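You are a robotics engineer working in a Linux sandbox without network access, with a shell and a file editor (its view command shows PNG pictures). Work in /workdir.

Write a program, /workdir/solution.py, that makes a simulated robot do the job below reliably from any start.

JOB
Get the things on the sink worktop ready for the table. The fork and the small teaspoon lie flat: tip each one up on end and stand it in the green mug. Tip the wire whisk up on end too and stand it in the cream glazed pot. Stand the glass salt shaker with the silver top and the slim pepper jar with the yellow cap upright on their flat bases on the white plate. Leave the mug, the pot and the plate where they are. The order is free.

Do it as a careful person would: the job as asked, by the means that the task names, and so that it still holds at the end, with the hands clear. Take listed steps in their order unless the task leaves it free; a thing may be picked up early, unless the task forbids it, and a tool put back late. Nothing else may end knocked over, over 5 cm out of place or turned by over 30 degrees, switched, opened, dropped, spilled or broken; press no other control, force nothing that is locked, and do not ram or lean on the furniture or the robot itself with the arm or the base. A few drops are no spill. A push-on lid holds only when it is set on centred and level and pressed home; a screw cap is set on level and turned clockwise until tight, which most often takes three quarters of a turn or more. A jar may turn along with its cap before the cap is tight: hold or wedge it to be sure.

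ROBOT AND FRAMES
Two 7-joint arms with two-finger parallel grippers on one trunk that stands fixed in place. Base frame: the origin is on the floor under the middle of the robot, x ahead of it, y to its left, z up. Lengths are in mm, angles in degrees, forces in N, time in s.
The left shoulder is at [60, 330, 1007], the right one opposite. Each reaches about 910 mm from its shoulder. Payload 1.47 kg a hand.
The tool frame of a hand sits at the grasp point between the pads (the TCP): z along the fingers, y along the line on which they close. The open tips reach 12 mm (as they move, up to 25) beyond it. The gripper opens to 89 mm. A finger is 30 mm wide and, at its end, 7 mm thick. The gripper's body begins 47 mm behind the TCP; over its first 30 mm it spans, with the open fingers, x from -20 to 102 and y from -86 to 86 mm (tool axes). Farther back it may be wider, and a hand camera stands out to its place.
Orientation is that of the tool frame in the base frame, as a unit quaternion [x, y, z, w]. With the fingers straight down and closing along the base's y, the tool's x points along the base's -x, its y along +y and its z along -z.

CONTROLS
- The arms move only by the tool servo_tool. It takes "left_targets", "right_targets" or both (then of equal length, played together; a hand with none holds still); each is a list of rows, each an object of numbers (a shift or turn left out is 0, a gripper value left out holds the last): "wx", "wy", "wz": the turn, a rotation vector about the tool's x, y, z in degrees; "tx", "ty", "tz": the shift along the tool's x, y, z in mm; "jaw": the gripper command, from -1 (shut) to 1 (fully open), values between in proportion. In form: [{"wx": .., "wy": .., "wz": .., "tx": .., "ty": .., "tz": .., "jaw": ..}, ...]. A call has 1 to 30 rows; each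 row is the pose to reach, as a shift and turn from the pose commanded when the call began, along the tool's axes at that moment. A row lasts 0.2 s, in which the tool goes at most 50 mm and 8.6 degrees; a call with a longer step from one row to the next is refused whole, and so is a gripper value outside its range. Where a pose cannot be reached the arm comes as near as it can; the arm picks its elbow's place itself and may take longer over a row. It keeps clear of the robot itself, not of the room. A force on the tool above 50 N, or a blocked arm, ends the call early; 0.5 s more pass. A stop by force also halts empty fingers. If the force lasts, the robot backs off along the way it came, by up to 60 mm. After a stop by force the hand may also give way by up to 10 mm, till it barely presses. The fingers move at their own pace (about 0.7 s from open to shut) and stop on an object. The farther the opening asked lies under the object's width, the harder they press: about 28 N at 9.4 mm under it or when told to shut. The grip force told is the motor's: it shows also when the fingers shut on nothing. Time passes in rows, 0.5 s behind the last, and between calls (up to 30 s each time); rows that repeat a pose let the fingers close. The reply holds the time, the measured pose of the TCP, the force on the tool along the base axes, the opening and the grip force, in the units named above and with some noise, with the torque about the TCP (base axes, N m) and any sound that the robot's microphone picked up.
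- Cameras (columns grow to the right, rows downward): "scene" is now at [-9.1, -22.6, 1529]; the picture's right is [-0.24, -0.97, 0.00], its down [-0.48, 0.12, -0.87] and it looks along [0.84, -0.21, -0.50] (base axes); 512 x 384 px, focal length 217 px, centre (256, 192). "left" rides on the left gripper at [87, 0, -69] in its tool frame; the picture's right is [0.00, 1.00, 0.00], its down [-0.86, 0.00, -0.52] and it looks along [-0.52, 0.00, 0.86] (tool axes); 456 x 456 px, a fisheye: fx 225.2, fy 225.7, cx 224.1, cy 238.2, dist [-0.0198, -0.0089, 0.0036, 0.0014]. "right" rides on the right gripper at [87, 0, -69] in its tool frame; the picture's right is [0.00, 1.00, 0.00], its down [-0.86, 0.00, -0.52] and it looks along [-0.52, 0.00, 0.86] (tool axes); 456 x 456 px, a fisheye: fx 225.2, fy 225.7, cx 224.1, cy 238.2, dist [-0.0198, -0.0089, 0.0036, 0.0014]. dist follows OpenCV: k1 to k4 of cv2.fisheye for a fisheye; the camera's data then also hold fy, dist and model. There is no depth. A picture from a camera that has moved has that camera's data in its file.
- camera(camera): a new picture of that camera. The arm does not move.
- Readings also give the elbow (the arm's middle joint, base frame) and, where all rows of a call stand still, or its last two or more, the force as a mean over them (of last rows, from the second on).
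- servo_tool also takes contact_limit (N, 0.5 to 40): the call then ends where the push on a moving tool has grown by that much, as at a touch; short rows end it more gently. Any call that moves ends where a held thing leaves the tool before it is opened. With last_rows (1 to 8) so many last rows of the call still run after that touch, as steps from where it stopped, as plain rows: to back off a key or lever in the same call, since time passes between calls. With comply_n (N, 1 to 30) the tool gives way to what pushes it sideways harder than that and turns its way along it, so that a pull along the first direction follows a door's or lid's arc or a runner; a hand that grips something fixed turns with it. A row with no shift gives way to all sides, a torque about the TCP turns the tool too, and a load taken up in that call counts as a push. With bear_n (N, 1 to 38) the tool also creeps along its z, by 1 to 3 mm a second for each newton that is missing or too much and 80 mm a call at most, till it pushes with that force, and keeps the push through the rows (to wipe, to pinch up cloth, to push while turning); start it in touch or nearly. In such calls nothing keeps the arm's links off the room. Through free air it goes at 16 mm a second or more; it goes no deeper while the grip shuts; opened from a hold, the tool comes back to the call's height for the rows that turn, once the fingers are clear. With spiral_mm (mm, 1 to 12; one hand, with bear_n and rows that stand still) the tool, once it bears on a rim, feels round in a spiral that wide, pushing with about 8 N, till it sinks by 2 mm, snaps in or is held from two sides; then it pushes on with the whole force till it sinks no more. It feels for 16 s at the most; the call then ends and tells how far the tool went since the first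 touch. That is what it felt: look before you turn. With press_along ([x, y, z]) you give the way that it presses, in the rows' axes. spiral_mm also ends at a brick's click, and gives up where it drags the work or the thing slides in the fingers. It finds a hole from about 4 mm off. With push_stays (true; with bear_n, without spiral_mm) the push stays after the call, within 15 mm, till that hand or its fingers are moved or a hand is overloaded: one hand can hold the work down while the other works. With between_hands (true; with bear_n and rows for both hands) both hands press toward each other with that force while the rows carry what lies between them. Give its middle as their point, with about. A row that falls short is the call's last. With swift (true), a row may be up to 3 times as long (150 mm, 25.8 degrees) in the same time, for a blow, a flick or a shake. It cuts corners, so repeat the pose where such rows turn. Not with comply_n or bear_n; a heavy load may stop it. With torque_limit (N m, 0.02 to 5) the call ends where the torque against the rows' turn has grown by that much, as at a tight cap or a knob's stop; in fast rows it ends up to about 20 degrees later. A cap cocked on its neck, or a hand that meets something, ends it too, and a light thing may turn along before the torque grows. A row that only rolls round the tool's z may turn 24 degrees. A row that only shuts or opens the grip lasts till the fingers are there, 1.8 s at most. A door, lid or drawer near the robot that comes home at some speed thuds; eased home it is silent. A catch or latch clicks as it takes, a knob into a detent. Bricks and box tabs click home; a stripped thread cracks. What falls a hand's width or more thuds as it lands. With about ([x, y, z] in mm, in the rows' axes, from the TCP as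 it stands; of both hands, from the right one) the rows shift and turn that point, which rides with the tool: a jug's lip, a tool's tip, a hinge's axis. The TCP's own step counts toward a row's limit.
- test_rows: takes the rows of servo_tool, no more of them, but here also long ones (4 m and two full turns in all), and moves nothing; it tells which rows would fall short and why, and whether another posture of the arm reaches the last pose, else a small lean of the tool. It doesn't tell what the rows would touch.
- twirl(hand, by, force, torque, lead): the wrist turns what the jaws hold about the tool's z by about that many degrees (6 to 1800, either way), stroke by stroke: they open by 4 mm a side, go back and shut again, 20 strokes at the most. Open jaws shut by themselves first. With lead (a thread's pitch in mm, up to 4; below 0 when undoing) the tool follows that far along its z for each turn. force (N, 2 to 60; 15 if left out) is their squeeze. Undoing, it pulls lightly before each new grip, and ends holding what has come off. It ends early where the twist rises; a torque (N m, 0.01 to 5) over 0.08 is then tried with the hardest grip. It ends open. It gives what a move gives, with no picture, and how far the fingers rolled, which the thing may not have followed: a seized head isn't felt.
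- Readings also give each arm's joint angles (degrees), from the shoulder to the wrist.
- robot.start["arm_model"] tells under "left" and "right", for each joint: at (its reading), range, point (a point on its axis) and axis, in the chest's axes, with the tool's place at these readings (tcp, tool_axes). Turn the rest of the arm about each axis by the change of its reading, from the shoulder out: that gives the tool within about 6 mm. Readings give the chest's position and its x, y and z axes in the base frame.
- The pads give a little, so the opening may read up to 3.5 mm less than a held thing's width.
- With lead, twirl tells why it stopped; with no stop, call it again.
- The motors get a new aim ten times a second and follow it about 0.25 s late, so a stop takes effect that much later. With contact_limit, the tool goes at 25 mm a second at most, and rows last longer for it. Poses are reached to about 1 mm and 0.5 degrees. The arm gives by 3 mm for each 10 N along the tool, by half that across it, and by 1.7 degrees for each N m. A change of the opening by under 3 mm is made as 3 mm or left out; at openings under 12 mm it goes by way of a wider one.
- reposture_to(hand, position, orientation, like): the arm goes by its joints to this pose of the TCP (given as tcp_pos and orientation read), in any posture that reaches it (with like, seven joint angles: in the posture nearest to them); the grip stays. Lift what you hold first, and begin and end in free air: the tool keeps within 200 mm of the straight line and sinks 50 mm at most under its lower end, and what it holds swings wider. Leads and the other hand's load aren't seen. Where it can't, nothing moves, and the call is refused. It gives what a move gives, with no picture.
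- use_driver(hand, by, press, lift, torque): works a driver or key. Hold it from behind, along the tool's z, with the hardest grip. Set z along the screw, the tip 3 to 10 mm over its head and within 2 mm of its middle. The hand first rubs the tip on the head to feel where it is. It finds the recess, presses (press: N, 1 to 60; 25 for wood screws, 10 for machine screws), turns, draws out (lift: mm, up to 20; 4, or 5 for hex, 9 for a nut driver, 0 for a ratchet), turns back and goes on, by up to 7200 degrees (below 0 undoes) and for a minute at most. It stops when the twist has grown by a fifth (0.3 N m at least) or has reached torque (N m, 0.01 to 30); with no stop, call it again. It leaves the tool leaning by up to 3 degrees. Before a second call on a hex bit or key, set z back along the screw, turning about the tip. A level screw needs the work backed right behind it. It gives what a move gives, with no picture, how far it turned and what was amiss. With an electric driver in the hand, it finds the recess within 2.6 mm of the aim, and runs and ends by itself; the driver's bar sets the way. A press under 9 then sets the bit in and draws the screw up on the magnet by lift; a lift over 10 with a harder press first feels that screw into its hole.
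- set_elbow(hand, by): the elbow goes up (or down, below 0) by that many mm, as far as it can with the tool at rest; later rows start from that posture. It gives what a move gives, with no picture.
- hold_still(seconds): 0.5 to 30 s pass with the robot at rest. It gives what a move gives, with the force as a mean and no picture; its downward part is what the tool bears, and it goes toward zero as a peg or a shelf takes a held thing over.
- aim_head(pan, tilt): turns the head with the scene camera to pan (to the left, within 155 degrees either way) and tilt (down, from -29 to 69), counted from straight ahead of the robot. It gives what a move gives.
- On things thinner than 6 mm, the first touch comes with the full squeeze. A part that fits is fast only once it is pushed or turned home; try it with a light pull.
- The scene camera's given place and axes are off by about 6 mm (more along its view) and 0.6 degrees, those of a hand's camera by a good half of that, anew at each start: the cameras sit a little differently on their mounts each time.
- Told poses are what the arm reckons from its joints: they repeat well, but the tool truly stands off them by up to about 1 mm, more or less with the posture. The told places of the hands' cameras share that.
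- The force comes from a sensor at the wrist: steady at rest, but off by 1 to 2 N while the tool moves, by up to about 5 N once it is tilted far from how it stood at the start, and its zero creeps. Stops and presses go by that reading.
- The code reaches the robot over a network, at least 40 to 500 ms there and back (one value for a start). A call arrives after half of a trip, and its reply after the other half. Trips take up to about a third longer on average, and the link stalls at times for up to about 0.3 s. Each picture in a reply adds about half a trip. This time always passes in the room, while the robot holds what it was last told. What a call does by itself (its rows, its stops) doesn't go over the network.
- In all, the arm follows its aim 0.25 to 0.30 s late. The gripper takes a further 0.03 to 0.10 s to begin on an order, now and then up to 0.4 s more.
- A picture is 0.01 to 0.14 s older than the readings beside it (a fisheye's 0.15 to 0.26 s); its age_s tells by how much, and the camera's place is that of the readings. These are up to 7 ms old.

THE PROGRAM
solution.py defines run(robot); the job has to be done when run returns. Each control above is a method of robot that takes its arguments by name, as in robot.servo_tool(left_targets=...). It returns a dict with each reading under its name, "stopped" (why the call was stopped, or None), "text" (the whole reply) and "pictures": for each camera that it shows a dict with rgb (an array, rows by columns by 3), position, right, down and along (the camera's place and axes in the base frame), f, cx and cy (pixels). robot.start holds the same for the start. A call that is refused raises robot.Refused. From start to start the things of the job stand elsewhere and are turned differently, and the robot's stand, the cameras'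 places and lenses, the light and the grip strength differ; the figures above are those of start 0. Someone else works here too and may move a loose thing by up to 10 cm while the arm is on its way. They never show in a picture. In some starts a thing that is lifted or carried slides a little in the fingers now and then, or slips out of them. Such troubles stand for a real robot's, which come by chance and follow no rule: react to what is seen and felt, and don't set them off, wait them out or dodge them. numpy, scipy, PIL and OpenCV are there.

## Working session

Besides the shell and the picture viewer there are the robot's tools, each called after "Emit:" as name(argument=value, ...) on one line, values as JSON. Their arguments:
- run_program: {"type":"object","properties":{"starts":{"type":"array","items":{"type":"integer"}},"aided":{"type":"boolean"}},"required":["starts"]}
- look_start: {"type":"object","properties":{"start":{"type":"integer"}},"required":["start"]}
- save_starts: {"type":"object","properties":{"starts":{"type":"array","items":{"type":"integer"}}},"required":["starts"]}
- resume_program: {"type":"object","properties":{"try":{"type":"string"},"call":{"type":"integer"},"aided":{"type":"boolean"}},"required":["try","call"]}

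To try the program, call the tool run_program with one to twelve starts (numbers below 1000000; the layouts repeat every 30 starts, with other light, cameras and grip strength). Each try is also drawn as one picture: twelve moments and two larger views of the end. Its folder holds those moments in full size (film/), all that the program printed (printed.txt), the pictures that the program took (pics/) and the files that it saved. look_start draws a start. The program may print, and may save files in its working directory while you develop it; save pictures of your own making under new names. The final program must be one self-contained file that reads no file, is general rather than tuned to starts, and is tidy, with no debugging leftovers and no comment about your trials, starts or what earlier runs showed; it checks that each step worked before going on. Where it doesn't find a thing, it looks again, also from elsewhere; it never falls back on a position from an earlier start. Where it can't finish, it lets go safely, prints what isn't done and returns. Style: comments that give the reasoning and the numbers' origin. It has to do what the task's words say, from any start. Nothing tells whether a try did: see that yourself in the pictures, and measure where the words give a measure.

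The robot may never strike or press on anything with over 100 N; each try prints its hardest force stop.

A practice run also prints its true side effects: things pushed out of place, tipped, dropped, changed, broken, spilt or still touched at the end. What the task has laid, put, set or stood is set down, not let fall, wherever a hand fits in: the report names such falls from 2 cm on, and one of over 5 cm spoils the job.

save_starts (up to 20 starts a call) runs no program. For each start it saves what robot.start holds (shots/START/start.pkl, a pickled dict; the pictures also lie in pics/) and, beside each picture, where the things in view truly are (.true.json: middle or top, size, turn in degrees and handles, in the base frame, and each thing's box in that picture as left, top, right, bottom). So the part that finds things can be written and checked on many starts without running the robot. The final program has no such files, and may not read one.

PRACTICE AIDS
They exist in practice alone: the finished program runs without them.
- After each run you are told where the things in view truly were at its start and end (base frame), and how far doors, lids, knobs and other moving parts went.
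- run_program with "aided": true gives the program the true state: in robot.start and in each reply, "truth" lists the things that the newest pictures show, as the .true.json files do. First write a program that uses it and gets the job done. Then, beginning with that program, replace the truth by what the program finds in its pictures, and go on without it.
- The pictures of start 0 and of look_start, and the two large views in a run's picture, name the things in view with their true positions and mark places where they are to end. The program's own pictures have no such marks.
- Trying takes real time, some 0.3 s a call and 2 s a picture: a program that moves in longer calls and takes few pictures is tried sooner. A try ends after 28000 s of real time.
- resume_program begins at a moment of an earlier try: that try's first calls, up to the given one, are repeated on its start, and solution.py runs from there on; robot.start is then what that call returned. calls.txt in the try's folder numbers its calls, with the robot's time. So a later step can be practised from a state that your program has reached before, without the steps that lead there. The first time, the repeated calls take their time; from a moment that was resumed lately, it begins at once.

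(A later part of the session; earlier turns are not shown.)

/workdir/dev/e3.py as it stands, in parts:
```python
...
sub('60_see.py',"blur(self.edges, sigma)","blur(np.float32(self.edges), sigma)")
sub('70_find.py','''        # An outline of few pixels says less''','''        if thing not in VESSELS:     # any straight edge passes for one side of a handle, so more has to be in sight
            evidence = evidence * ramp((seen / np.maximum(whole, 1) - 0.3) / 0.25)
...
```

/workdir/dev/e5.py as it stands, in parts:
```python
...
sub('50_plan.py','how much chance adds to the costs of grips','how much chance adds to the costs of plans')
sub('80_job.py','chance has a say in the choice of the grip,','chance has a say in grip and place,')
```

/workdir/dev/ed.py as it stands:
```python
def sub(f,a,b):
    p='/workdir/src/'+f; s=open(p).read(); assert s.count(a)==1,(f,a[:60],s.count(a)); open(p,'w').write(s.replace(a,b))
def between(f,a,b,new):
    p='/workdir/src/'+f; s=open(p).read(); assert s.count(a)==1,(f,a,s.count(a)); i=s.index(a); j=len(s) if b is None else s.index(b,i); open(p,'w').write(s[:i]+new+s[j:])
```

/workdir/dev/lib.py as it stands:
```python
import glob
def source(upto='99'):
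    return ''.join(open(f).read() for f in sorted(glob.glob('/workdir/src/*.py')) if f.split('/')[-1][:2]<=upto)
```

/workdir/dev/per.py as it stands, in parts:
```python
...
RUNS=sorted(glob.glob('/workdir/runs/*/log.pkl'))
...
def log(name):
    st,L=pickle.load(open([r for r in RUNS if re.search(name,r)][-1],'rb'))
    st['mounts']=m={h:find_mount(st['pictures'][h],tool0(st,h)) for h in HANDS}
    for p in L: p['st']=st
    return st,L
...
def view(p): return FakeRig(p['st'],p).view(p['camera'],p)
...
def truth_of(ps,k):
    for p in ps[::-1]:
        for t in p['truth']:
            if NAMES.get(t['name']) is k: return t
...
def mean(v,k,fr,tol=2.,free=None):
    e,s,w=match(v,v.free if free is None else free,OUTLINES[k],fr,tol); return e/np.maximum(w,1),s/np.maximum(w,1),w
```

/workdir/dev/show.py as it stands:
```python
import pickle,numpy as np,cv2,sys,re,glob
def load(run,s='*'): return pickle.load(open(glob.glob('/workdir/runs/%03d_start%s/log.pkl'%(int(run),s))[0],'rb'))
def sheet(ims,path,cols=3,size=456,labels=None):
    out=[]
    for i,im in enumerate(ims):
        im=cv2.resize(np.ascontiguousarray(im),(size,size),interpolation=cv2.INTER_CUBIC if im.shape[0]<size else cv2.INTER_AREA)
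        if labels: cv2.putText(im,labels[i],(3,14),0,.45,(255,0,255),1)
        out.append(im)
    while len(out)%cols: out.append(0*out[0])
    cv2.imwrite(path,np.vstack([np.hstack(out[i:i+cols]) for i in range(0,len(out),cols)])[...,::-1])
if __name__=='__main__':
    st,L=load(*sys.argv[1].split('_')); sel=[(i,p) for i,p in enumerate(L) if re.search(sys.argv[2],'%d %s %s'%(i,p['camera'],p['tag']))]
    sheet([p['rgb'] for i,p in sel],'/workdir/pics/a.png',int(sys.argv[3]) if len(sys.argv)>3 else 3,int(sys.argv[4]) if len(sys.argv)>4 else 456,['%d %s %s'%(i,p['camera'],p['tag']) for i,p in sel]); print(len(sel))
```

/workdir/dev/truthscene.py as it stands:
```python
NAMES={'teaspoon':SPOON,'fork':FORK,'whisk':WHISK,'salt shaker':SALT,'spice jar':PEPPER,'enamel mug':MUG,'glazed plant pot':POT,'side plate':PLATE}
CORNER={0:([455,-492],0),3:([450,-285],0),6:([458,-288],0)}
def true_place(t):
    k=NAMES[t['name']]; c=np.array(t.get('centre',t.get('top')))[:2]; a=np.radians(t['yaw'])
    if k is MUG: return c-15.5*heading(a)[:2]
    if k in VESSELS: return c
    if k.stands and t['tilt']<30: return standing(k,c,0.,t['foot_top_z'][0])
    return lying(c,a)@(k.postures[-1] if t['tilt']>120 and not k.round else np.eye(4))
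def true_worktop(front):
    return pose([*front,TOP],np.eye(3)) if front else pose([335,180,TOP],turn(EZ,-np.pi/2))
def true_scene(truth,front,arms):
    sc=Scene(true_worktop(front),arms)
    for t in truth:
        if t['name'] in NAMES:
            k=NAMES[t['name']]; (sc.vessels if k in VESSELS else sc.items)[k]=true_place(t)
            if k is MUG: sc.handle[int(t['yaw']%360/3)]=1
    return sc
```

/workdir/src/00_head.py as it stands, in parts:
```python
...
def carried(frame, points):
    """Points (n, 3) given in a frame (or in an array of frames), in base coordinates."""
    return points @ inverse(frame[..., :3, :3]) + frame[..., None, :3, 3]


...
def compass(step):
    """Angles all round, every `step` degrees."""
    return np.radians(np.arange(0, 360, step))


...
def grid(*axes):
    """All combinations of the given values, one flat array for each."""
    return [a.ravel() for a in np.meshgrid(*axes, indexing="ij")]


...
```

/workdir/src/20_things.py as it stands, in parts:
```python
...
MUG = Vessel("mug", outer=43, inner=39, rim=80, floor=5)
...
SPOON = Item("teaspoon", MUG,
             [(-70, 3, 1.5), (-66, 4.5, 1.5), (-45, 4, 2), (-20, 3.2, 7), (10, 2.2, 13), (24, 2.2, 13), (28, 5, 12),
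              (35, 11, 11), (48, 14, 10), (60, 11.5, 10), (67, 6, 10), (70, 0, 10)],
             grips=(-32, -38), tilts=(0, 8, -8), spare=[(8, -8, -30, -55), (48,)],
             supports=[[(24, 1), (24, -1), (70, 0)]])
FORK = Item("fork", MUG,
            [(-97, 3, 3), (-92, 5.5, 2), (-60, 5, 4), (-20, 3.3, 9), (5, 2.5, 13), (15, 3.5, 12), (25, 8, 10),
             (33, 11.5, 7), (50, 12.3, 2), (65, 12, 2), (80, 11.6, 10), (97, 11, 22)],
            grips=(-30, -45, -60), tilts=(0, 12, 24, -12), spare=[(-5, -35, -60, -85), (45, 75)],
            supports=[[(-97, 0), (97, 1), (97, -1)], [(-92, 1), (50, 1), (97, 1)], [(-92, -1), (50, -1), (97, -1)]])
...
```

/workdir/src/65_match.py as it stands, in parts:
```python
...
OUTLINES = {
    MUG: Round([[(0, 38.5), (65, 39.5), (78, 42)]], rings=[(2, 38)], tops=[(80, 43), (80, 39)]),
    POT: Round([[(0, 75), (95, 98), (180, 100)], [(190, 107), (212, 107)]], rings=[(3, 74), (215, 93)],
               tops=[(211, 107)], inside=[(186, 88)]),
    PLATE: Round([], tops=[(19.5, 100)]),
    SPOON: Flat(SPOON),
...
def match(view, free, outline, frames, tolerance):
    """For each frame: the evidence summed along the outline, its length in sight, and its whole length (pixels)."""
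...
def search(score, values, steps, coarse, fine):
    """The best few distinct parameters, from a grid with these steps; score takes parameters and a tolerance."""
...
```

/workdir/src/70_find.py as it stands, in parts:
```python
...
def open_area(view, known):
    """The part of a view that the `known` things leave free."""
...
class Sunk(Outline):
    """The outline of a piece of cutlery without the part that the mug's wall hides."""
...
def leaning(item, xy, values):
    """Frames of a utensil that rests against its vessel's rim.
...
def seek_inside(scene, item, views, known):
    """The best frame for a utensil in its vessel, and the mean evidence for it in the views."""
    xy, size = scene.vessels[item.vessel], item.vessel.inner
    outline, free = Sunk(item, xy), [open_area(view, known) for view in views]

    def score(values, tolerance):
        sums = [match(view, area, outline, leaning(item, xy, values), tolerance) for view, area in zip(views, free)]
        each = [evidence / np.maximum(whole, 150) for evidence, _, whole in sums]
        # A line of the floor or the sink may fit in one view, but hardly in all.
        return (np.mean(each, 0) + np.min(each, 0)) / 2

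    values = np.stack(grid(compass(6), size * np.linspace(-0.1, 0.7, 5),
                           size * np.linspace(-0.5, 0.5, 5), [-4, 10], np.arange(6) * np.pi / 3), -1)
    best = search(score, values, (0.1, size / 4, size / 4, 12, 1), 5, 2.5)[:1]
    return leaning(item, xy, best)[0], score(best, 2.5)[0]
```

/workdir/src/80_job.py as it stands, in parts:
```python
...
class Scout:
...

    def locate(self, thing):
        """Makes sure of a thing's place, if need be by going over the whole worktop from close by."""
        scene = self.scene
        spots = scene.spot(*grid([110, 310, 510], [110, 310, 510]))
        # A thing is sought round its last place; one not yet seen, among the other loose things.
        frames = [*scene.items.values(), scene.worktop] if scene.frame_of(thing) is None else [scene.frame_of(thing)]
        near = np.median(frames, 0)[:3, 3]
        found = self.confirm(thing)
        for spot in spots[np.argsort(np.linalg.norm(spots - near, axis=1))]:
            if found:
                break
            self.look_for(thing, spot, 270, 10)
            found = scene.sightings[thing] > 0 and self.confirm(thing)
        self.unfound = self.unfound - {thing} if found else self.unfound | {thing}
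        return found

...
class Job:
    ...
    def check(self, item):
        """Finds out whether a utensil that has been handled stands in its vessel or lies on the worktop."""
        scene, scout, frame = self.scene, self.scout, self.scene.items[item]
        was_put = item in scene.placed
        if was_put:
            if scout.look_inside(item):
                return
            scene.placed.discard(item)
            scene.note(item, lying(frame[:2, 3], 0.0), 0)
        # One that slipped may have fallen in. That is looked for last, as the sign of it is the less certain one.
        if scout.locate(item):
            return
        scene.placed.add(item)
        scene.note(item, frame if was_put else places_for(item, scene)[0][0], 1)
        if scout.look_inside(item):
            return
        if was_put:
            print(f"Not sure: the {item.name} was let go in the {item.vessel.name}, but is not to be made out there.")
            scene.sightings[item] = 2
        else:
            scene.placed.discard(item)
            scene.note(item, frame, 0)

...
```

View /workdir/pics/a.png

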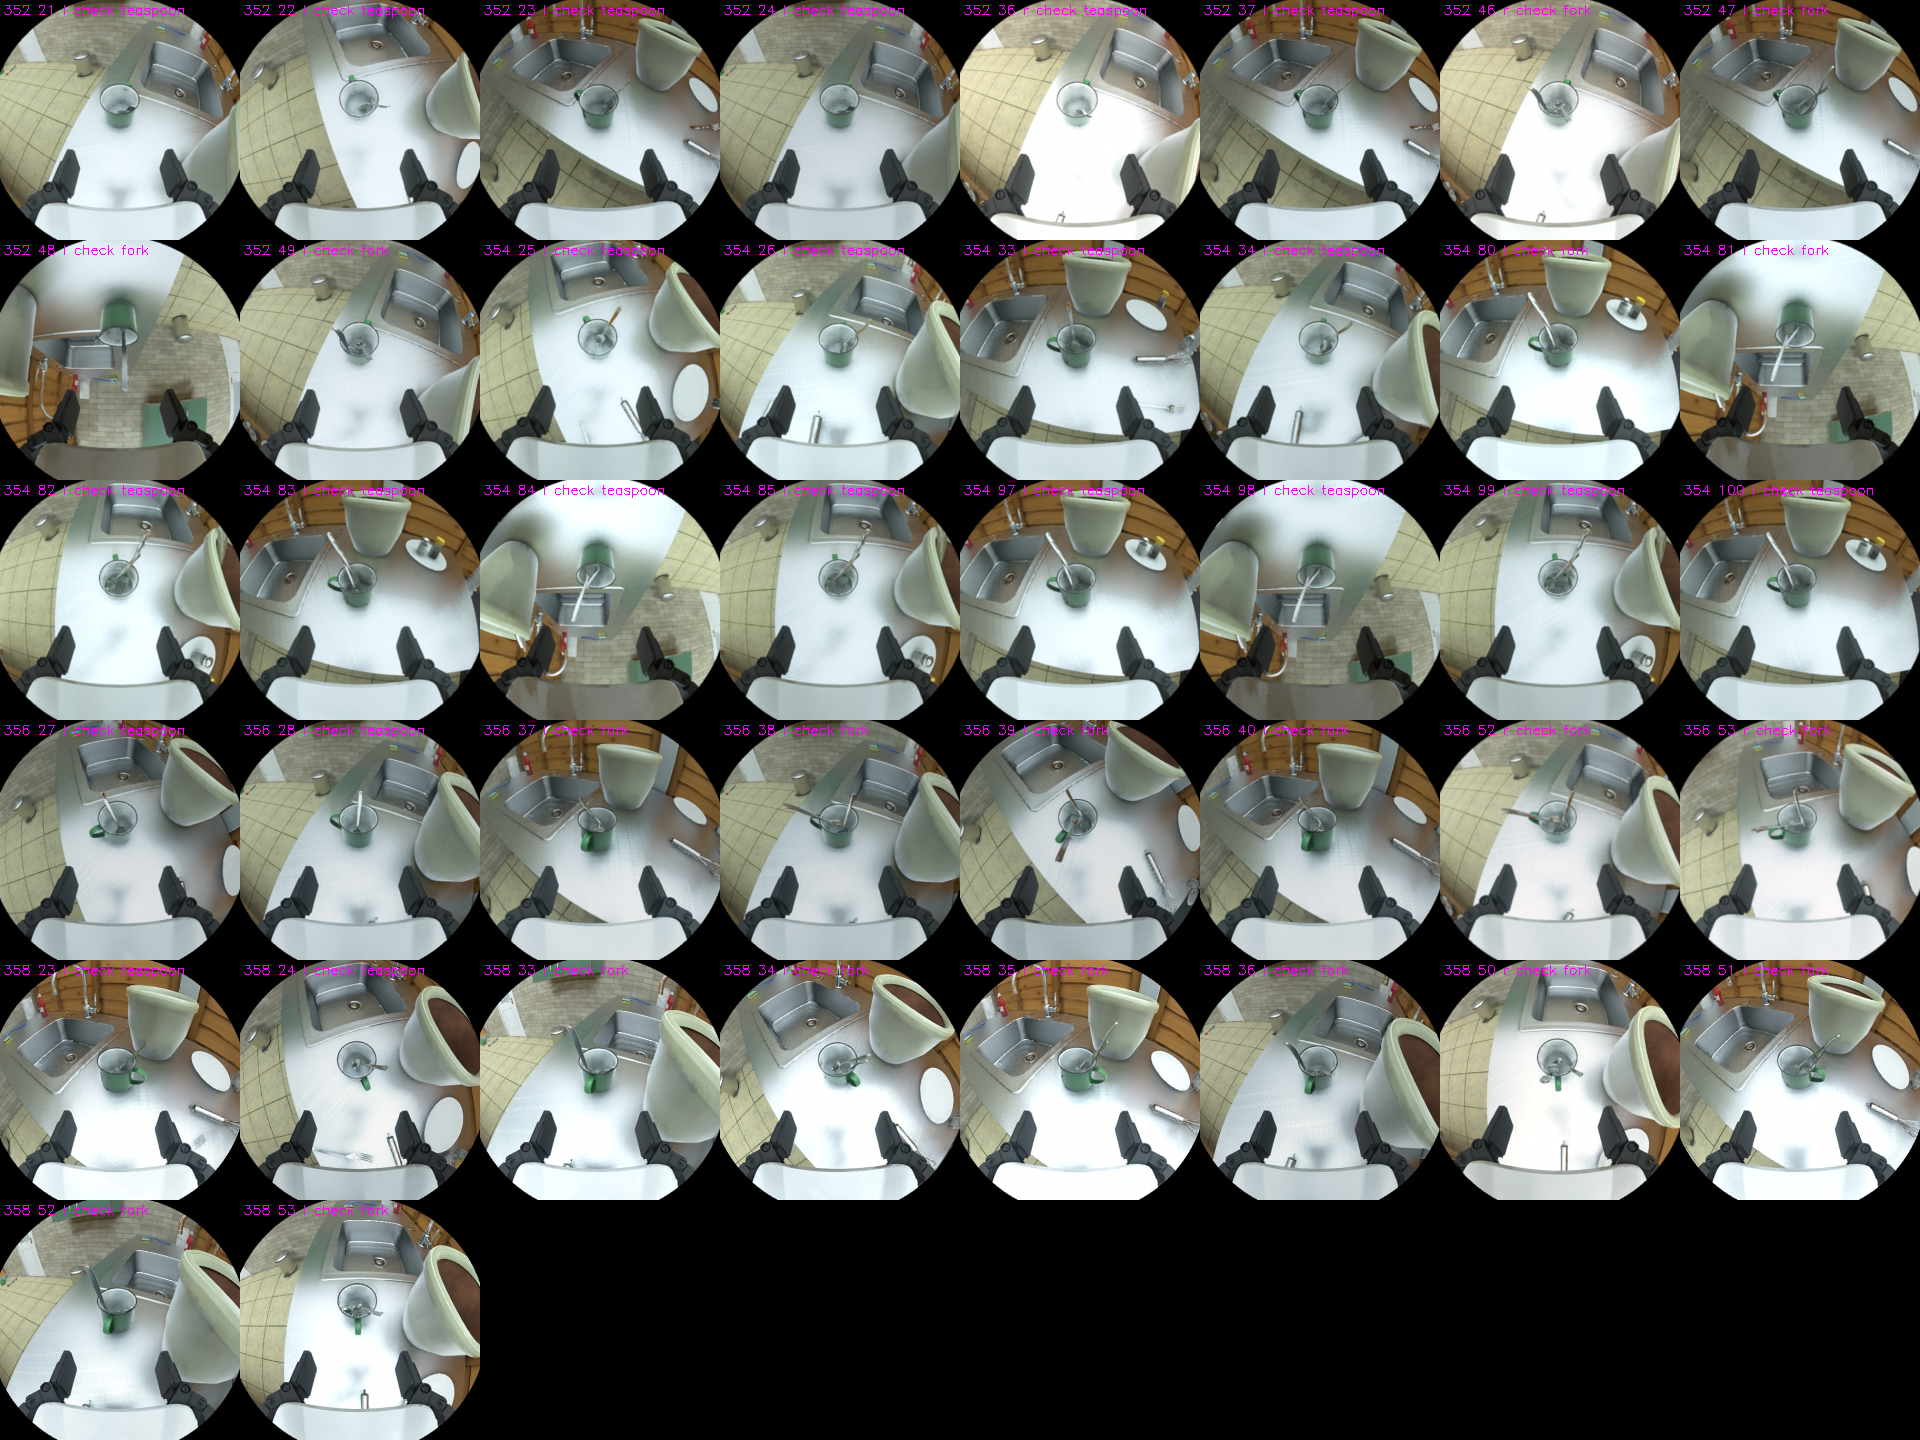

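```bash
cd /workdir/dev; export OMP_NUM_THREADS=1; cat > t_in3.py <<'E'
from per import *
part=int(sys.argv[1]); out=[]
def seek2(xy,item,views,known,how):
    size=39; outline, free = Sunk(item, xy), [open_area(v, known) for v in views]
    def each(values,tol):
        sums=[match(v,a,outline,leaning(item,xy,values),tol) for v,a in zip(views,free)]
        return np.array([e/np.maximum(w,150) for e,_,w in sums])
    def score(values,tol):
        e=each(values,tol); return (e.mean(0)+e.min(0))/2 if len(e)==2 else (e.sum(0)-e.max(0))/(len(e)-1)
    back=np.linspace(-0.1,0.7,5) if how==0 else np.linspace(-0.5,0.7,7)
    values=np.stack(grid(compass(6),size*back,size*np.linspace(-0.5,0.5,5),[-4,10],np.arange(6)*np.pi/3),-1)
    best=search(score,values,(0.1,size/4,size/4,12,1),5,2.5)[:1]
    return leaning(item,xy,best)[0],score(best,2.5)[0],each(best,2.5)[:,0]
for r in [r for r in RUNS if re.search('02[678]_',r)][part::2]:
    st,L=log(r)
    if not L[0]['truth']: continue
    eps=[];cur=[]
    for i,p in enumerate(L):
        if p['tag'] in('check teaspoon','check fork'): cur.append(i)
        elif p['tag'].startswith(('above teaspoon','above fork')) and cur: eps.append(cur); cur=[]
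    if cur: eps.append(cur)
    for ep in eps:
        xy=true_place(truth_of(L[:ep[0]+1],MUG))[:2]
        for n in (2,4):
            if len(ep)<n: continue
            vs=[view(L[i]) for i in ep[:n]]
            for how in (0,1) if n==2 else (1,):
                known={}
                for it in (FORK,SPOON):
                    t=truth_of(L[:ep[n-1]+1],it); c=np.array(t['centre']); there=np.linalg.norm(c[:2]-xy)<65 and c[2]>950
                    fr,q,e=seek2(xy,it,vs,known,how); err=np.linalg.norm(carried(fr,OUTLINES[it].middle[None])[0]-c)
                    if there and err<30: known[it]=fr
                    out.append((r[-11:-8],n,how,it.name,there,q,err,e))
pickle.dump(out,open('in3_%d.pkl'%part,'wb'))
E
(python3 t_in3.py 0 & python3 t_in3.py 1; wait); cat > v_in3.py <<'E'
import pickle,numpy as np
np.set_printoptions(precision=2,suppress=True,linewidth=170)
o=sum((pickle.load(open('in3_%d.pkl'%k,'rb')) for k in (0,1)),[])
for n,how in((2,0),(2,1),(4,1)):
  for it in('fork','teaspoon'):
    for th in(True,False):
        m=[x for x in o if x[1:5]==(n,how,it,th)]
        if m: q=np.sort([x[5] for x in m]); print(n,how,it,th,len(m),q[:14] if th else q[::-1][:12],'wrong',sum(x[6]>30 for x in m) if th else '')
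E
python3 v_in3.py
```

```text
2 0 fork True 35 [0.09 0.1  0.12 0.14 0.14 0.14 0.15 0.18 0.2  0.2  0.2  0.2  0.22 0.22] wrong 4
2 0 fork False 40 [0.25 0.18 0.17 0.17 0.13 0.13 0.12 0.12 0.12 0.12 0.11 0.11] wrong 
2 0 teaspoon True 74 [0.02 0.06 0.06 0.06 0.08 0.08 0.09 0.09 0.1  0.11 0.12 0.12 0.12 0.13] wrong 1
2 0 teaspoon False 1 [0.06] wrong 
2 1 fork True 35 [0.1  0.14 0.15 0.18 0.2  0.2  0.2  0.22 0.22 0.22 0.22 0.22 0.23 0.25] wrong 1
2 1 fork False 40 [0.25 0.18 0.17 0.17 0.15 0.13 0.13 0.13 0.12 0.12 0.12 0.11] wrong 
2 1 teaspoon True 74 [0.06 0.06 0.07 0.07 0.08 0.09 0.1  0.1  0.11 0.11 0.12 0.12 0.12 0.12] wrong 2
2 1 teaspoon False 1 [0.12] wrong 
4 1 fork True 8 [0.09 0.19 0.2  0.26 0.28 0.3  0.3  0.32] wrong 0
4 1 fork False 4 [ 0.05  0.02 -0.03 -0.06] wrong 
4 1 teaspoon True 12 [0.02 0.02 0.05 0.06 0.07 0.09 0.12 0.12 0.12 0.15 0.19 0.27] wrong 1
```

```bash
cd /workdir/dev; export OMP_NUM_THREADS=1; python3 - <<'E'
from ed import *
sub('70_find.py','size * np.linspace(-0.1, 0.7, 5)','size * np.linspace(-0.5, 0.7, 7)')
sub('80_job.py','''    def locate(self, thing):
        """Makes sure of a thing's place, if need be by going over the whole worktop from close by."""''','''    def locate(self, thing, most=9):
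        """Makes sure of a thing's place, if need be by going over the worktop from close by, in `most` of 9 views."""''')
sub('80_job.py','''np.argsort(np.linalg.norm(spots - near, axis=1))]:''','''np.argsort(np.linalg.norm(spots - near, axis=1))[:most]]:''')
sub('80_job.py','''        # One that slipped may have fallen in. That is looked for last, as the sign of it is the less certain one.
        if scout.locate(item):''','''        # One that toppled out lies near the vessel. One that slipped may lie anywhere, or it may have fallen in;
        # that is looked for last, as the sign of it is the less certain one.
        if scout.locate(item, 4 if was_put else 9):''')
E
grep -B12 -A3 'taken back' ../runs/028_start355/full.txt | grep -v watch | sed 's/array//g; s/  */ /g' | cut -c1-190; echo; grep -B8 -A7 'did not get' ../runs/028_start350/full.txt | sed 's/array//g; s/  */ /g' | cut -c1-190;  grep 'inside\|^== fork\|lowered' ../runs/028_start355/full.txt | sed 's/array//g; s/  */ /g' | cut -c1-190
```

```text
== fork left try 1 open 36 at [537.8 33.3 910. ] to [ 923.6 72.8 1010.9] up [16.8 -4.5 98.5] tool z [ -0. 0. -100.] [ 96.5 -25.9 -4.5]
 [28] left hover fork t=229
 *fork 2->3 stay 0.31/1.0 seek 0.31/1.0 err [-2. 2. -0.]
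 [29] left before fork t=242
 *fork 3->4 stay 0.35/0.9 seek 0.38/1.0 err [-1. 2. -0.]
 shut 9.6 t 245.9
 carried 20 rows, raised 0.0 t 250.9
 ~ [30] above w 9.6 ('in-hand off', ([1.7, 0.5, 0.1]), 'tilt', 87, [1010.0, 1206.0])
 moved mug False 0.12 0.12/0.5 0.13 0.13/0.5 [ 5. -9.] err [-4. 2.]
 lowered False [-0.4 0. 68.5] w 9.6
the fork is taken back
 withdrawn gap 86
 [33] left close fork t=276
 *fork 0->1 seek 0.19/1.0 err [ 0. -1. -1.]

 [13] left close mug t=100
 *mug 1->2 stay 0.30/0.9 seek 0.30/0.9 err [-3. 2.] handle [8] 8.0
== teaspoon left try 1 open 34 at [678.8 168.1 910. ] to [927.5 123. 977.8] up [34.2 -0. 94. ] tool z [ 13.6 2.8 -99. ] [ 98.1 -0. -19.6]
 [14] left hover teaspoon t=110
 *teaspoon 2->3 stay 0.29/0.9 seek 0.29/0.9 err [-1. 1. 1.]
 [15] left before teaspoon t=121
 *teaspoon 3->3 stay -0.04/0.4 seek 0.07/0.4 err [83. 36. -0.] BAD
 withdrawn gap 82
the fingers did not get the teaspoon
 [16] left close teaspoon t=134
 *teaspoon 1->1 stay -0.00/0.3 seek 0.30/1.0 err [-0. -0. -1.]
 [17] left close teaspoon t=138
 *teaspoon 1->2 stay 0.25/0.9 seek 0.26/0.9 err [ 0. -0. -1.]
 [18] left close mug t=143
 *mug 1->2 stay 0.35/1.0 seek 0.35/1.0 err [-3. 1.] handle [8] 8.0
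== teaspoon left try 2 open 34 at [596.3 131.8 910. ] to [926.2 112.4 977.8] up [33. -8.9 94. ] tool z [ -0. -0. -100.] [ 91.2 -24.4 -33. ]
 lowered True [-0.1 0.1 -0.7] w 8.8
 inside teaspoon 0.13 ('err', ([ 2., 2., -3.]), 'true rel', ([-1., 30., 68.]), 'tilt', 71)
== fork left try 1 open 36 at [537.8 33.3 910. ] to [ 923.6 72.8 1010.9] up [16.8 -4.5 98.5] tool z [ -0. 0. -100.] [ 96.5 -25.9 -4.5]
 lowered False [-0.4 0. 68.5] w 9.6
 inside teaspoon 0.12 ('err', ([ 2., 2., -0.]), 'true rel', ([ 1., 31., 68.]), 'tilt', 70)
== fork left try 2 open 36 at [531.9 32.9 910. ] to [ 924.8 72.6 1010.9] up [16.8 -4.5 98.5] tool z [ -0. 0. -100.] [ 96.5 -25.9 -4.5]
 lowered True [-0.2 0.6 0.2] w 9.6
 inside fork 0.18 ('err', ([-3., 2., -1.]), 'true rel', ([35., -8., 76.]), 'tilt', 53)
 inside teaspoon 0.16 ('err', ([1., 4., 3.]), 'true rel', ([ 4., 29., 67.]), 'tilt', 74)
 lowered True [-0.2 -0.7 -0.3] w 20.8
 lowered True [ 0.1 0.4 -0.2] w 37.6
 lowered True [0.7 0.6 0.4] w 41.9
```

```bash
cd /workdir; ls; ls src dev | head -80; wc -l src/*; awk 'length>120' src/* | head
```

```text
dev
old
pics
runs
shots
solution.py
src
start0
dev:
avg.py
bad0.pkl
bad1.pkl
base0.py
build.py
c_fing.py
c_fing2.py
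c_fing3.py
c_fit.py
c_obs.py
cam.py
carve.py
common.py
e1.py
e2.py
e3.py
e4.py
e5.py
ed.py
exp_pinch.py
exp_rep.py
exp_shapes.py
exp_sw.py
eyes_truth.py
guard.py
hull.pkl
hullview.py
in3_0.pkl
in3_1.pkl
kin.py
learn.py
lg.sh
lib.py
logger.py
mischief.py
mounts.pkl
mugs.pkl
mv.pkl
o0
o1
obs.pkl
per.py
r_sep.py
rect.py
rep.pkl
sep0.pkl
sep1.pkl
sh2.py
show.py
shp.py
sph.py
t_apart.py
t_bad.py
t_case.py
t_conf.py
t_crop.py
t_dbg.py
t_drop.py
t_drop2.py
t_edge.py
t_far.py
t_grip.py
t_handle.py
t_handle2.py
t_in.py
t_in2.py
t_in3.py
t_mask.py
t_mem.py
t_mouth.py
t_moved.py
t_moves.py
t_over.py
t_over2.py
t_park.py
t_plan.py
t_pot.py
t_relay.py
t_relay2.py
   104 src/00_head.py
   126 src/10_arm.py
   141 src/20_things.py
   157 src/30_room.py
   124 src/40_rig.py
   470 src/50_plan.py
    33 src/55_views.py
    96 src/60_see.py
   144 src/65_match.py
   271 src/70_find.py
   384 src/80_job.py
  2050 total
```

```bash
cd /workdir/src; cat 00_head.py 10_arm.py 20_things.py
```

```text
"""Stand fork and teaspoon in the mug, the whisk in the pot, and salt and pepper on the plate.

Everything is in the base frame, in mm and (unless named otherwise) radians.
"""
from functools import cached_property

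import cv2
import numpy as np
from scipy.spatial.transform import Rotation, Slerp
from scipy.special import expit

HANDS = ("left", "right")
EX, EY, EZ = np.eye(3)
TOP = 910.0       # the worktop, at a standard kitchen height; where a millimetre matters it is found by touch
OPEN = 89.0       # the jaws' full opening


# --------------------------------------------------------------------------- small geometry

def unit(v):
    v = np.asarray(v, float)
    return v / np.maximum(np.linalg.norm(v, axis=-1, keepdims=True), 1e-9)


def turn(axis, angle):
    """Rotation matrices about one unit axis, for an array of angles."""
    k = np.cross(np.eye(3), axis)
    a = np.asarray(angle, float)[..., None, None]
    return np.eye(3) + np.sin(a) * k + (1 - np.cos(a)) * (k @ k)


def apply(rot, v):
    return (rot @ np.asarray(v, float)[..., None])[..., 0]


def inverse(rot):
    return np.swapaxes(rot, -1, -2)


def pose(pos, rot):
    """4x4 poses from (arrays of) positions and rotation matrices."""
    pos, rot = np.asarray(pos, float), np.asarray(rot, float)
    out = np.zeros(np.broadcast_shapes(pos.shape[:-1], rot.shape[:-2]) + (4, 4))
    out[..., :3, :3], out[..., :3, 3], out[..., 3, 3] = rot, pos, 1
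    return out


def shifted(frame, by):
    return pose(frame[..., :3, 3] + by, frame[..., :3, :3])


def carried(frame, points):
    """Points (n, 3) given in a frame (or in an array of frames), in base coordinates."""
    return points @ inverse(frame[..., :3, :3]) + frame[..., None, :3, 3]


def gap_between(a, b):
    """How far two poses lie apart: (mm, degrees)."""
    angle = Rotation.from_matrix(a[:3, :3].T @ b[:3, :3]).magnitude()
    return np.linalg.norm(a[:3, 3] - b[:3, 3]), np.degrees(angle)


def row_lengths(tools, step):
    """The steps between poses (..., n, 4, 4), in servo rows of `step` mm or 7 degrees (8.6 are allowed)."""
    shift = np.linalg.norm(np.diff(tools[..., :3, 3], axis=-2), axis=-1)
    cos = ((tools[..., 1:, :3, :3] * tools[..., :-1, :3, :3]).sum((-1, -2)) - 1) / 2
    return np.maximum(shift / step, np.degrees(np.arccos(np.clip(cos, -1, 1))) / 7)


def as_rows(tools, step):
    """Evenly spaced poses, one for each servo row, along the way through `tools`; the first is left out."""
    tools = np.asarray(tools)
    at = np.r_[0, np.cumsum(row_lengths(tools, step) + 1e-6)]
    t = np.linspace(0, at[-1], int(at[-1]) + 2)[1:]
    rot = Slerp(at, Rotation.from_matrix(tools[:, :3, :3]))(t).as_matrix()
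    return pose(np.stack([np.interp(t, at, tools[:, k, 3]) for k in range(3)], -1), rot)


def heading(angle):
    angle = np.asarray(angle, float)
    return np.stack([np.cos(angle), np.sin(angle), 0 * angle], -1)


def compass(step):
    """Angles all round, every `step` degrees."""
    return np.radians(np.arange(0, 360, step))


def ramp(x):
    """Rises smoothly from 0 at x = 0 to 1 at x = 1."""
    x = np.clip(x, 0, 1)
    return x * x * (3 - 2 * x)


def grid(*axes):
    """All combinations of the given values, one flat array for each."""
    return [a.ravel() for a in np.meshgrid(*axes, indexing="ij")]


def hand_turn(yaw, tilt):
    """Fingers tilted from straight down toward the heading yaw; the camera trails at tilt 0."""
    return turn(EZ, yaw) @ turn(EY, np.pi - np.asarray(tilt, float))


# --------------------------------------------------------------------------- the arms

# Balls that enclose an arm standing straight up, measured in side views of the robot:
# link, then x, y (outward) and z from the shoulder, then radius. The links zigzag well off their axes.
ARM_BALLS = np.array([
    (1, 0, -75, 55, 58), (1, 0, -75, 110, 60), (1, 0, -5, 110, 58),
    (2, 0, 0, 170, 52), (2, 15, -10, 230, 52), (2, 52, -25, 293, 52), (2, 52, 20, 293, 50),
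    (3, 52, 68, 293, 50), (3, 15, 78, 340, 48), (3, -22, 70, 388, 54), (3, -25, 5, 388, 56),
    (3, -25, 0, 445, 54), (4, -25, 0, 500, 54), (4, -25, 25, 555, 52), (4, -25, 45, 600, 46),
    (4, -25, 42, 636, 48), (5, -25, -22, 636, 48), (5, -65, -15, 636, 50), (5, -101, 0, 640, 52),
    (5, -101, 0, 690, 52)], float)
# The gripper's body and camera in the tool frame: x, y, z, radius.
BODY_BALLS = np.array([(0, 0, -150, 52), (0, 12, -114, 50), (0, -12, -114, 50), (0, 22, -73, 27),
                       (0, -22, -73, 27), (88, 0, -82, 28), (58, 0, -105, 18)], float)
# Joint ranges used, in degrees. They stay inside the true ones, since the servo swings the elbow
# far round when a joint nears its end; joint 4 is straight at 23 degrees.
JOINT_RANGE = np.radians([(-150, 150), (-60, 100), (-160, 160), (35, 155), (-163, 163), (-82, 155), (-165, 165)])


def tip_reach(width):
    """How far the tips stand beyond the TCP: a parabola through 12 mm when open and 25 at the most."""
    return 25.1 - (width - 20.0) ** 2 / 370.0


def hand_balls(width):
    """Balls round the gripper at an opening: fingers 30 mm wide, 7 mm thick at the tip, then flaring."""
    y, z = width / 2, tip_reach(width)
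    finger = np.array([(-11, y + 3.5, z - 4, 4), (0, y + 3.5, z - 4, 4), (11, y + 3.5, z - 4, 4),
                       (-8, y + 3.5, z - 16, 7), (8, y + 3.5, z - 16, 7), (-8, y + 5, z - 30, 8),
                       (8, y + 5, z - 30, 8), (0, y + 14, z - 48, 18), (0, 45 + 0.19 * width, -62, 25)])
    return np.vstack([BODY_BALLS, finger, finger * [1, -1, 1, 1]])


class Arm:
    """Kinematics of one arm, from the model that the robot tells."""

    def __init__(self, start, hand):
        model = start["arm_model"][hand]
        chest = pose(start["chest position"], np.array(start["chest axes"]).T)
        self.side = 1 if hand == "left" else -1
        self.points = carried(chest, np.array(model["point"]))
        self.axes = unit(np.array(model["axis"]) @ chest[:3, :3].T)
        tool = chest @ pose(model["tcp"], Rotation.from_matrix(np.array(model["tool_axes"]).T).as_matrix())
        # Restate the model at all joints zero, where the axes lie along z and y in turn.
        links = self.links(-np.radians(model["at"]))
        self.points = np.array([carried(f, p[None])[0] for f, p in zip(links, self.points)])
        self.axes = np.array([f[:3, :3] @ a for f, a in zip(links, self.axes)])
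        self.tool = links[6] @ tool
        self.shoulder = self.points[0]
        self.home = np.radians(start[hand + "_joint angles"])

    def links(self, q):
        frames, frame = [], np.eye(4)
        for i in range(7):
            rot = turn(self.axes[i], q[..., i])
            frame = frame @ pose(self.points[i] - rot @ self.points[i], rot)
            frames.append(frame)
        return frames

    def forward(self, q):
        return self.links(q)[6] @ self.tool

    def balls(self, q):
        """Centres of ARM_BALLS, and the tool's pose."""
        links = self.links(q)
        local = self.shoulder + ARM_BALLS[:, 1:4] * [1, self.side, 1]
        parts = [carried(links[k], local[ARM_BALLS[:, 0] == k]) for k in range(1, 6)]
        return np.concatenate(parts, -2), links[6] @ self.tool

    def solve(self, tools, step=5.0):
        """All postures for tool poses (n, 4, 4), with joint 7 tried every `step` degrees.

        With joint 7 given, the wrist's centre is known, and the rest follows in closed form.
        Returns the index of the pose for each posture, and the postures.
        """
        sign = np.sign(self.axes[:, 1] + self.axes[:, 2])
        upper, fore = self.points[3] - self.shoulder, self.points[4] - self.points[3]
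        index, t7 = grid(np.arange(len(tools)), np.radians(np.arange(-160, 161, step)))
        r6 = tools[index, :3, :3] @ self.tool[:3, :3].T @ turn(EZ, -t7)
        wrist = tools[index, :3, 3] - r6 @ (self.tool[:3, 3] - self.points[4]) - self.shoulder
        cos = ((wrist ** 2).sum(-1) - upper @ upper - fore @ fore) / (2 * np.linalg.norm(upper) * np.linalg.norm(fore))
        t4 = np.arctan2(upper[0], upper[2]) - np.arctan2(fore[0], fore[2]) + np.arccos(np.clip(cos, -1, 1))
        v, w = turn(EY, -t4) @ upper + fore, apply(inverse(r6), wrist)
        keep = (t4 > JOINT_RANGE[3, 0]) & (np.abs(w[:, 1]) < np.abs(v[:, 0]))
        index, t7, r6, t4, v, w = (a[keep] for a in (index, t7, r6, t4, v, w))
        found = []
        roll = np.arcsin(-w[:, 1] / v[:, 0])
        for t5 in (roll, np.pi - roll):
            t6 = np.arctan2(v[:, 0] * np.cos(t5), v[:, 2]) - np.arctan2(w[:, 0], w[:, 2])
            r3 = r6 @ turn(EY, -t6) @ turn(EZ, -t5) @ turn(EY, -t4)
            t1, t3 = np.arctan2(r3[:, 1, 2], r3[:, 0, 2]), np.arctan2(r3[:, 2, 1], -r3[:, 2, 0])
            t2 = np.arccos(np.clip(r3[:, 2, 2], -1, 1))
            found.append(np.stack([t1, t2, t3, t4, t5, t6, t7], -1))
            found.append(np.stack([t1 + np.pi, -t2, t3 + np.pi, t4, t5, t6, t7], -1))
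        q = (np.concatenate(found) * sign + np.pi) % (2 * np.pi) - np.pi
        keep = joint_room(q) > 0
        return np.tile(index, 4)[keep], q[keep]

    def follow(self, q, tools):
        """The postures that the servo takes along tool poses (..., n, 4, 4): it moves the joints as little as it can.

        Also returns whether the way stays within the arm's reach and the joint ranges.
        """
        q = np.broadcast_to(q, tools.shape[:-3] + (7,))
        least_room = np.minimum(joint_room(q), 0) - np.radians(3)
        path = []
        for goal in np.moveaxis(tools, -3, 0):
            for _ in range(2):
                links = np.stack(self.links(q), -3)
                now = links[..., 6, :, :] @ self.tool
                twist = np.cross(now[..., :3, :3], goal[..., :3, :3], axis=-2).sum(-1) / 2
                error = np.concatenate([(goal - now)[..., :3, 3] / 300, twist], -1)
                axes = apply(links[..., :3, :3], self.axes)
                lever = now[..., None, :3, 3] - apply(links[..., :3, :3], self.points) - links[..., :3, 3]
                jac = np.concatenate([np.cross(axes, lever) / 300, axes], -1)
                q = q + (jac @ np.linalg.solve(inverse(jac) @ jac + 1e-4 * np.eye(6), error[..., None]))[..., 0]
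            path.append(q)
        path = np.stack(path, -2)
        short = np.linalg.norm((self.forward(path) - tools)[..., :3, 3], axis=-1).max(-1)
        return path, (short < 2) & (joint_room(path).min(-1) > least_room)


def joint_room(q):
    return np.minimum(q - JOINT_RANGE[:, 0], JOINT_RANGE[:, 1] - q).min(-1)


# --------------------------------------------------------------------------- the things

def lying(xy, yaw, z=TOP):
    """The frame of a thing that lies flat with its foot toward yaw."""
    xy = np.asarray(xy, float)
    return pose(np.concatenate([xy, z + 0 * xy[..., :1]], -1), turn(EZ, yaw))


def erect(item, yaw):
    """Rotations that stand a thing on its foot; what was its upper side then looks away from yaw."""
    return turn(EZ, np.asarray(yaw) + np.pi) @ turn(EY, np.arctan2(-item.up[0], item.up[2]))


def standing(item, xy, yaw=0.0, z=TOP):
    """The frame of a shaker that stands on its base at xy."""
    xy, rot = np.asarray(xy, float), erect(item, yaw)
    return pose(np.concatenate([xy, z + 0 * xy[..., :1]], -1) - apply(rot, item.foot), rot)


def propped(item, supports):
    """The frame of a piece of cutlery that rests on three points: an x, and a side from -1 to 1, for each."""
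    x, side = np.array(supports, float).T
    a, b, c = item.centre_line(x) + (side * item.half_width(x))[:, None] * EY
    up = np.cross(b - a, c - a)
    up = unit(up * (up @ (item.centre_line(-40) - a)))     # the handle lies above their plane
    along = unit(EX - up[0] * up)
    return pose((1.5 - up @ a) * EZ, [along, np.cross(up, along), up])     # the sheet is 3 mm thick


def posture_of(thing, frame):
    """Which of its ways of resting a frame comes nearest to."""
    return max(thing.postures, key=lambda posture: posture[2, :3] @ frame[2, :3])


def is_upright(thing, frame):
    return (frame[:3, :3] @ thing.up)[2] > 0.5


def foot_of(item, frame):
    return carried(frame, item.foot[None])[..., 0, :]


def stray(thing, a, b):
    """How far a thing's ends lie apart in two frames (or arrays of them)."""
    ends = np.zeros((1, 3)) if thing in VESSELS else thing.centre_line(thing.ends)
    return np.linalg.norm(carried(a, ends) - carried(b, ends), axis=-1).max(-1)


class Vessel:
    """Mug, pot or plate: round, with its outer and inner radius, its rim's and its floor's height."""

    up, postures = EZ, [np.eye(4)]

    def __init__(self, name, outer, inner, rim, floor):
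        self.name, self.outer, self.inner, self.rim, self.floor = name, outer, inner, TOP + rim, TOP + floor


class Item:
    """A loose thing, described as it lies: x runs to the end that will be its foot, z is up.

    The profile's rows are x, half the width there, and the height of the centre line. `grips` and `tilts`
    say where and how it is held to put it in its place; each group in `spare` serves to move it elsewhere.
    Flat cutlery names its `supports` for each other way in which it can rest: face down, or on an edge.
    """

    def __init__(self, name, vessel, profile, grips, tilts, spare, supports=()):
        self.name, self.vessel, self.grips, self.tilts, self.spare = name, vessel, grips, tilts, spare
        self.round, self.stands = not supports, vessel is PLATE
        self.profile = np.array(profile, float)
        self.ends = self.profile[[0, -1], 0]
        # The line on which it stands runs from the foot to the point 80 mm up, where it meets a mug's rim.
        self.foot = self.centre_line(self.ends[1])
        self.up = unit(self.centre_line(self.ends[1] - 80) - self.foot)
        inset = np.maximum(self.half_width(self.ends), 6)
        x = np.linspace(self.ends[0] + inset[0], self.ends[1] - inset[1], int(np.ptp(self.ends) / 22) + 2)
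        self.balls = np.c_[self.centre_line(x), np.maximum(self.half_width(x), 6)]
        # The frames in which it can rest at the origin, the usual one first.
        self.postures = [standing(self, (0, 0), z=0)] * self.stands + [np.eye(4)]
        self.postures += [propped(self, three) for three in supports]

    def half_width(self, x):
        return np.interp(x, self.profile[:, 0], self.profile[:, 1])

    def thickness(self, places):
        """The most that the pads find between them at these places."""
        return 2 * self.half_width(np.add.outer(places, [-12, 0, 12])).max()

    def centre_line(self, x):
        x = np.asarray(x, float)
        return np.stack([x, 0 * x, np.interp(x, self.profile[:, 0], self.profile[:, 2])], -1)

    def skin(self):
        """Points on its surface: rings round a round thing, the middle and the edges of a flat one."""
        x, angle = np.linspace(*self.ends, 40), np.arange(8 if self.round else 3) * np.pi / (4 if self.round else 2)
        ring = np.stack([0 * angle, np.cos(angle), np.sin(angle) * self.round], -1)
        return (self.centre_line(x)[:, None] + self.half_width(x)[:, None, None] * ring).reshape(-1, 3)

    def rods(self, frame):
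        """The thing as an obstacle: a rod for its upper half, and one for each half of the rest."""
        cuts = np.interp([0, 0.55, 0.75, 1], [0, 1], self.ends)
        rods = []
        for a, b in zip(cuts[:-1], cuts[1:]):
            radius = self.half_width(np.linspace(a, b, 6)).max()
            inset = 0.4 * radius
            ends = carried(frame, self.centre_line([a + inset, b - inset]))
            rods.append(np.r_[ends.ravel(), radius])
        return rods


# All sizes were measured in close pictures from above and from the side.
MUG = Vessel("mug", outer=43, inner=39, rim=80, floor=5)
POT = Vessel("pot", outer=107, inner=84, rim=215, floor=10)
PLATE = Vessel("plate", outer=101, inner=58, rim=20, floor=6)
# Cutlery and whisk go in head first, held near the handle's end, so the hand stays above the rim.
SPOON = Item("teaspoon", MUG,
             [(-70, 3, 1.5), (-66, 4.5, 1.5), (-45, 4, 2), (-20, 3.2, 7), (10, 2.2, 13), (24, 2.2, 13), (28, 5, 12),
              (35, 11, 11), (48, 14, 10), (60, 11.5, 10), (67, 6, 10), (70, 0, 10)],
             grips=(-32, -38), tilts=(0, 8, -8), spare=[(8, -8, -30, -55), (48,)],
             supports=[[(24, 1), (24, -1), (70, 0)]])
FORK = Item("fork", MUG,
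            [(-97, 3, 3), (-92, 5.5, 2), (-60, 5, 4), (-20, 3.3, 9), (5, 2.5, 13), (15, 3.5, 12), (25, 8, 10),
             (33, 11.5, 7), (50, 12.3, 2), (65, 12, 2), (80, 11.6, 10), (97, 11, 22)],
            grips=(-30, -45, -60), tilts=(0, 12, 24, -12), spare=[(-5, -35, -60, -85), (45, 75)],
            supports=[[(-97, 0), (97, 1), (97, -1)], [(-92, 1), (50, 1), (97, 1)], [(-92, -1), (50, -1), (97, -1)]])
WHISK = Item("whisk", POT,
             [(-145, 4, 9.5), (-134, 4, 10), (-133, 10.3, 10), (-19, 10.3, 17.6), (-18, 4, 17.7), (10, 8, 19.5),
              (40, 17, 21.5), (70, 24, 23.5), (95, 27, 25), (120, 24, 26.7), (138, 13, 28), (145, 0, 28.4)],
             grips=(-108, -118, -98), tilts=(0, 12, 24, 36, -12, -24), spare=[(-45, -80, -115, -28), (95,)])
SALT = Item("salt shaker", PLATE,
            [(-44, 5, 17), (-40, 11, 17), (-34, 15, 17.5), (-22, 15, 18), (-10, 17.5, 18.5), (20, 20, 20),
             (44, 21, 21)],
            grips=(-12,), tilts=(15, 30, 45, 60, 0), spare=[(0, -12)])
PEPPER = Item("pepper jar", PLATE,
              [(-52, 19.5, 21.5), (-34, 19.5, 21.5), (-33, 17, 21.5), (-28, 17, 21.5), (-22, 21.5, 21.5),
               (51, 21.5, 21.5)],
              grips=(-12,), tilts=(15, 30, 45, 60, 0), spare=[(0, 25, -20)])
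ITEMS = (SPOON, FORK, WHISK, SALT, PEPPER)
VESSELS = (MUG, POT, PLATE)
BY_SIZE = (POT, MUG, PLATE, PEPPER, WHISK, SALT, FORK, SPOON)
```

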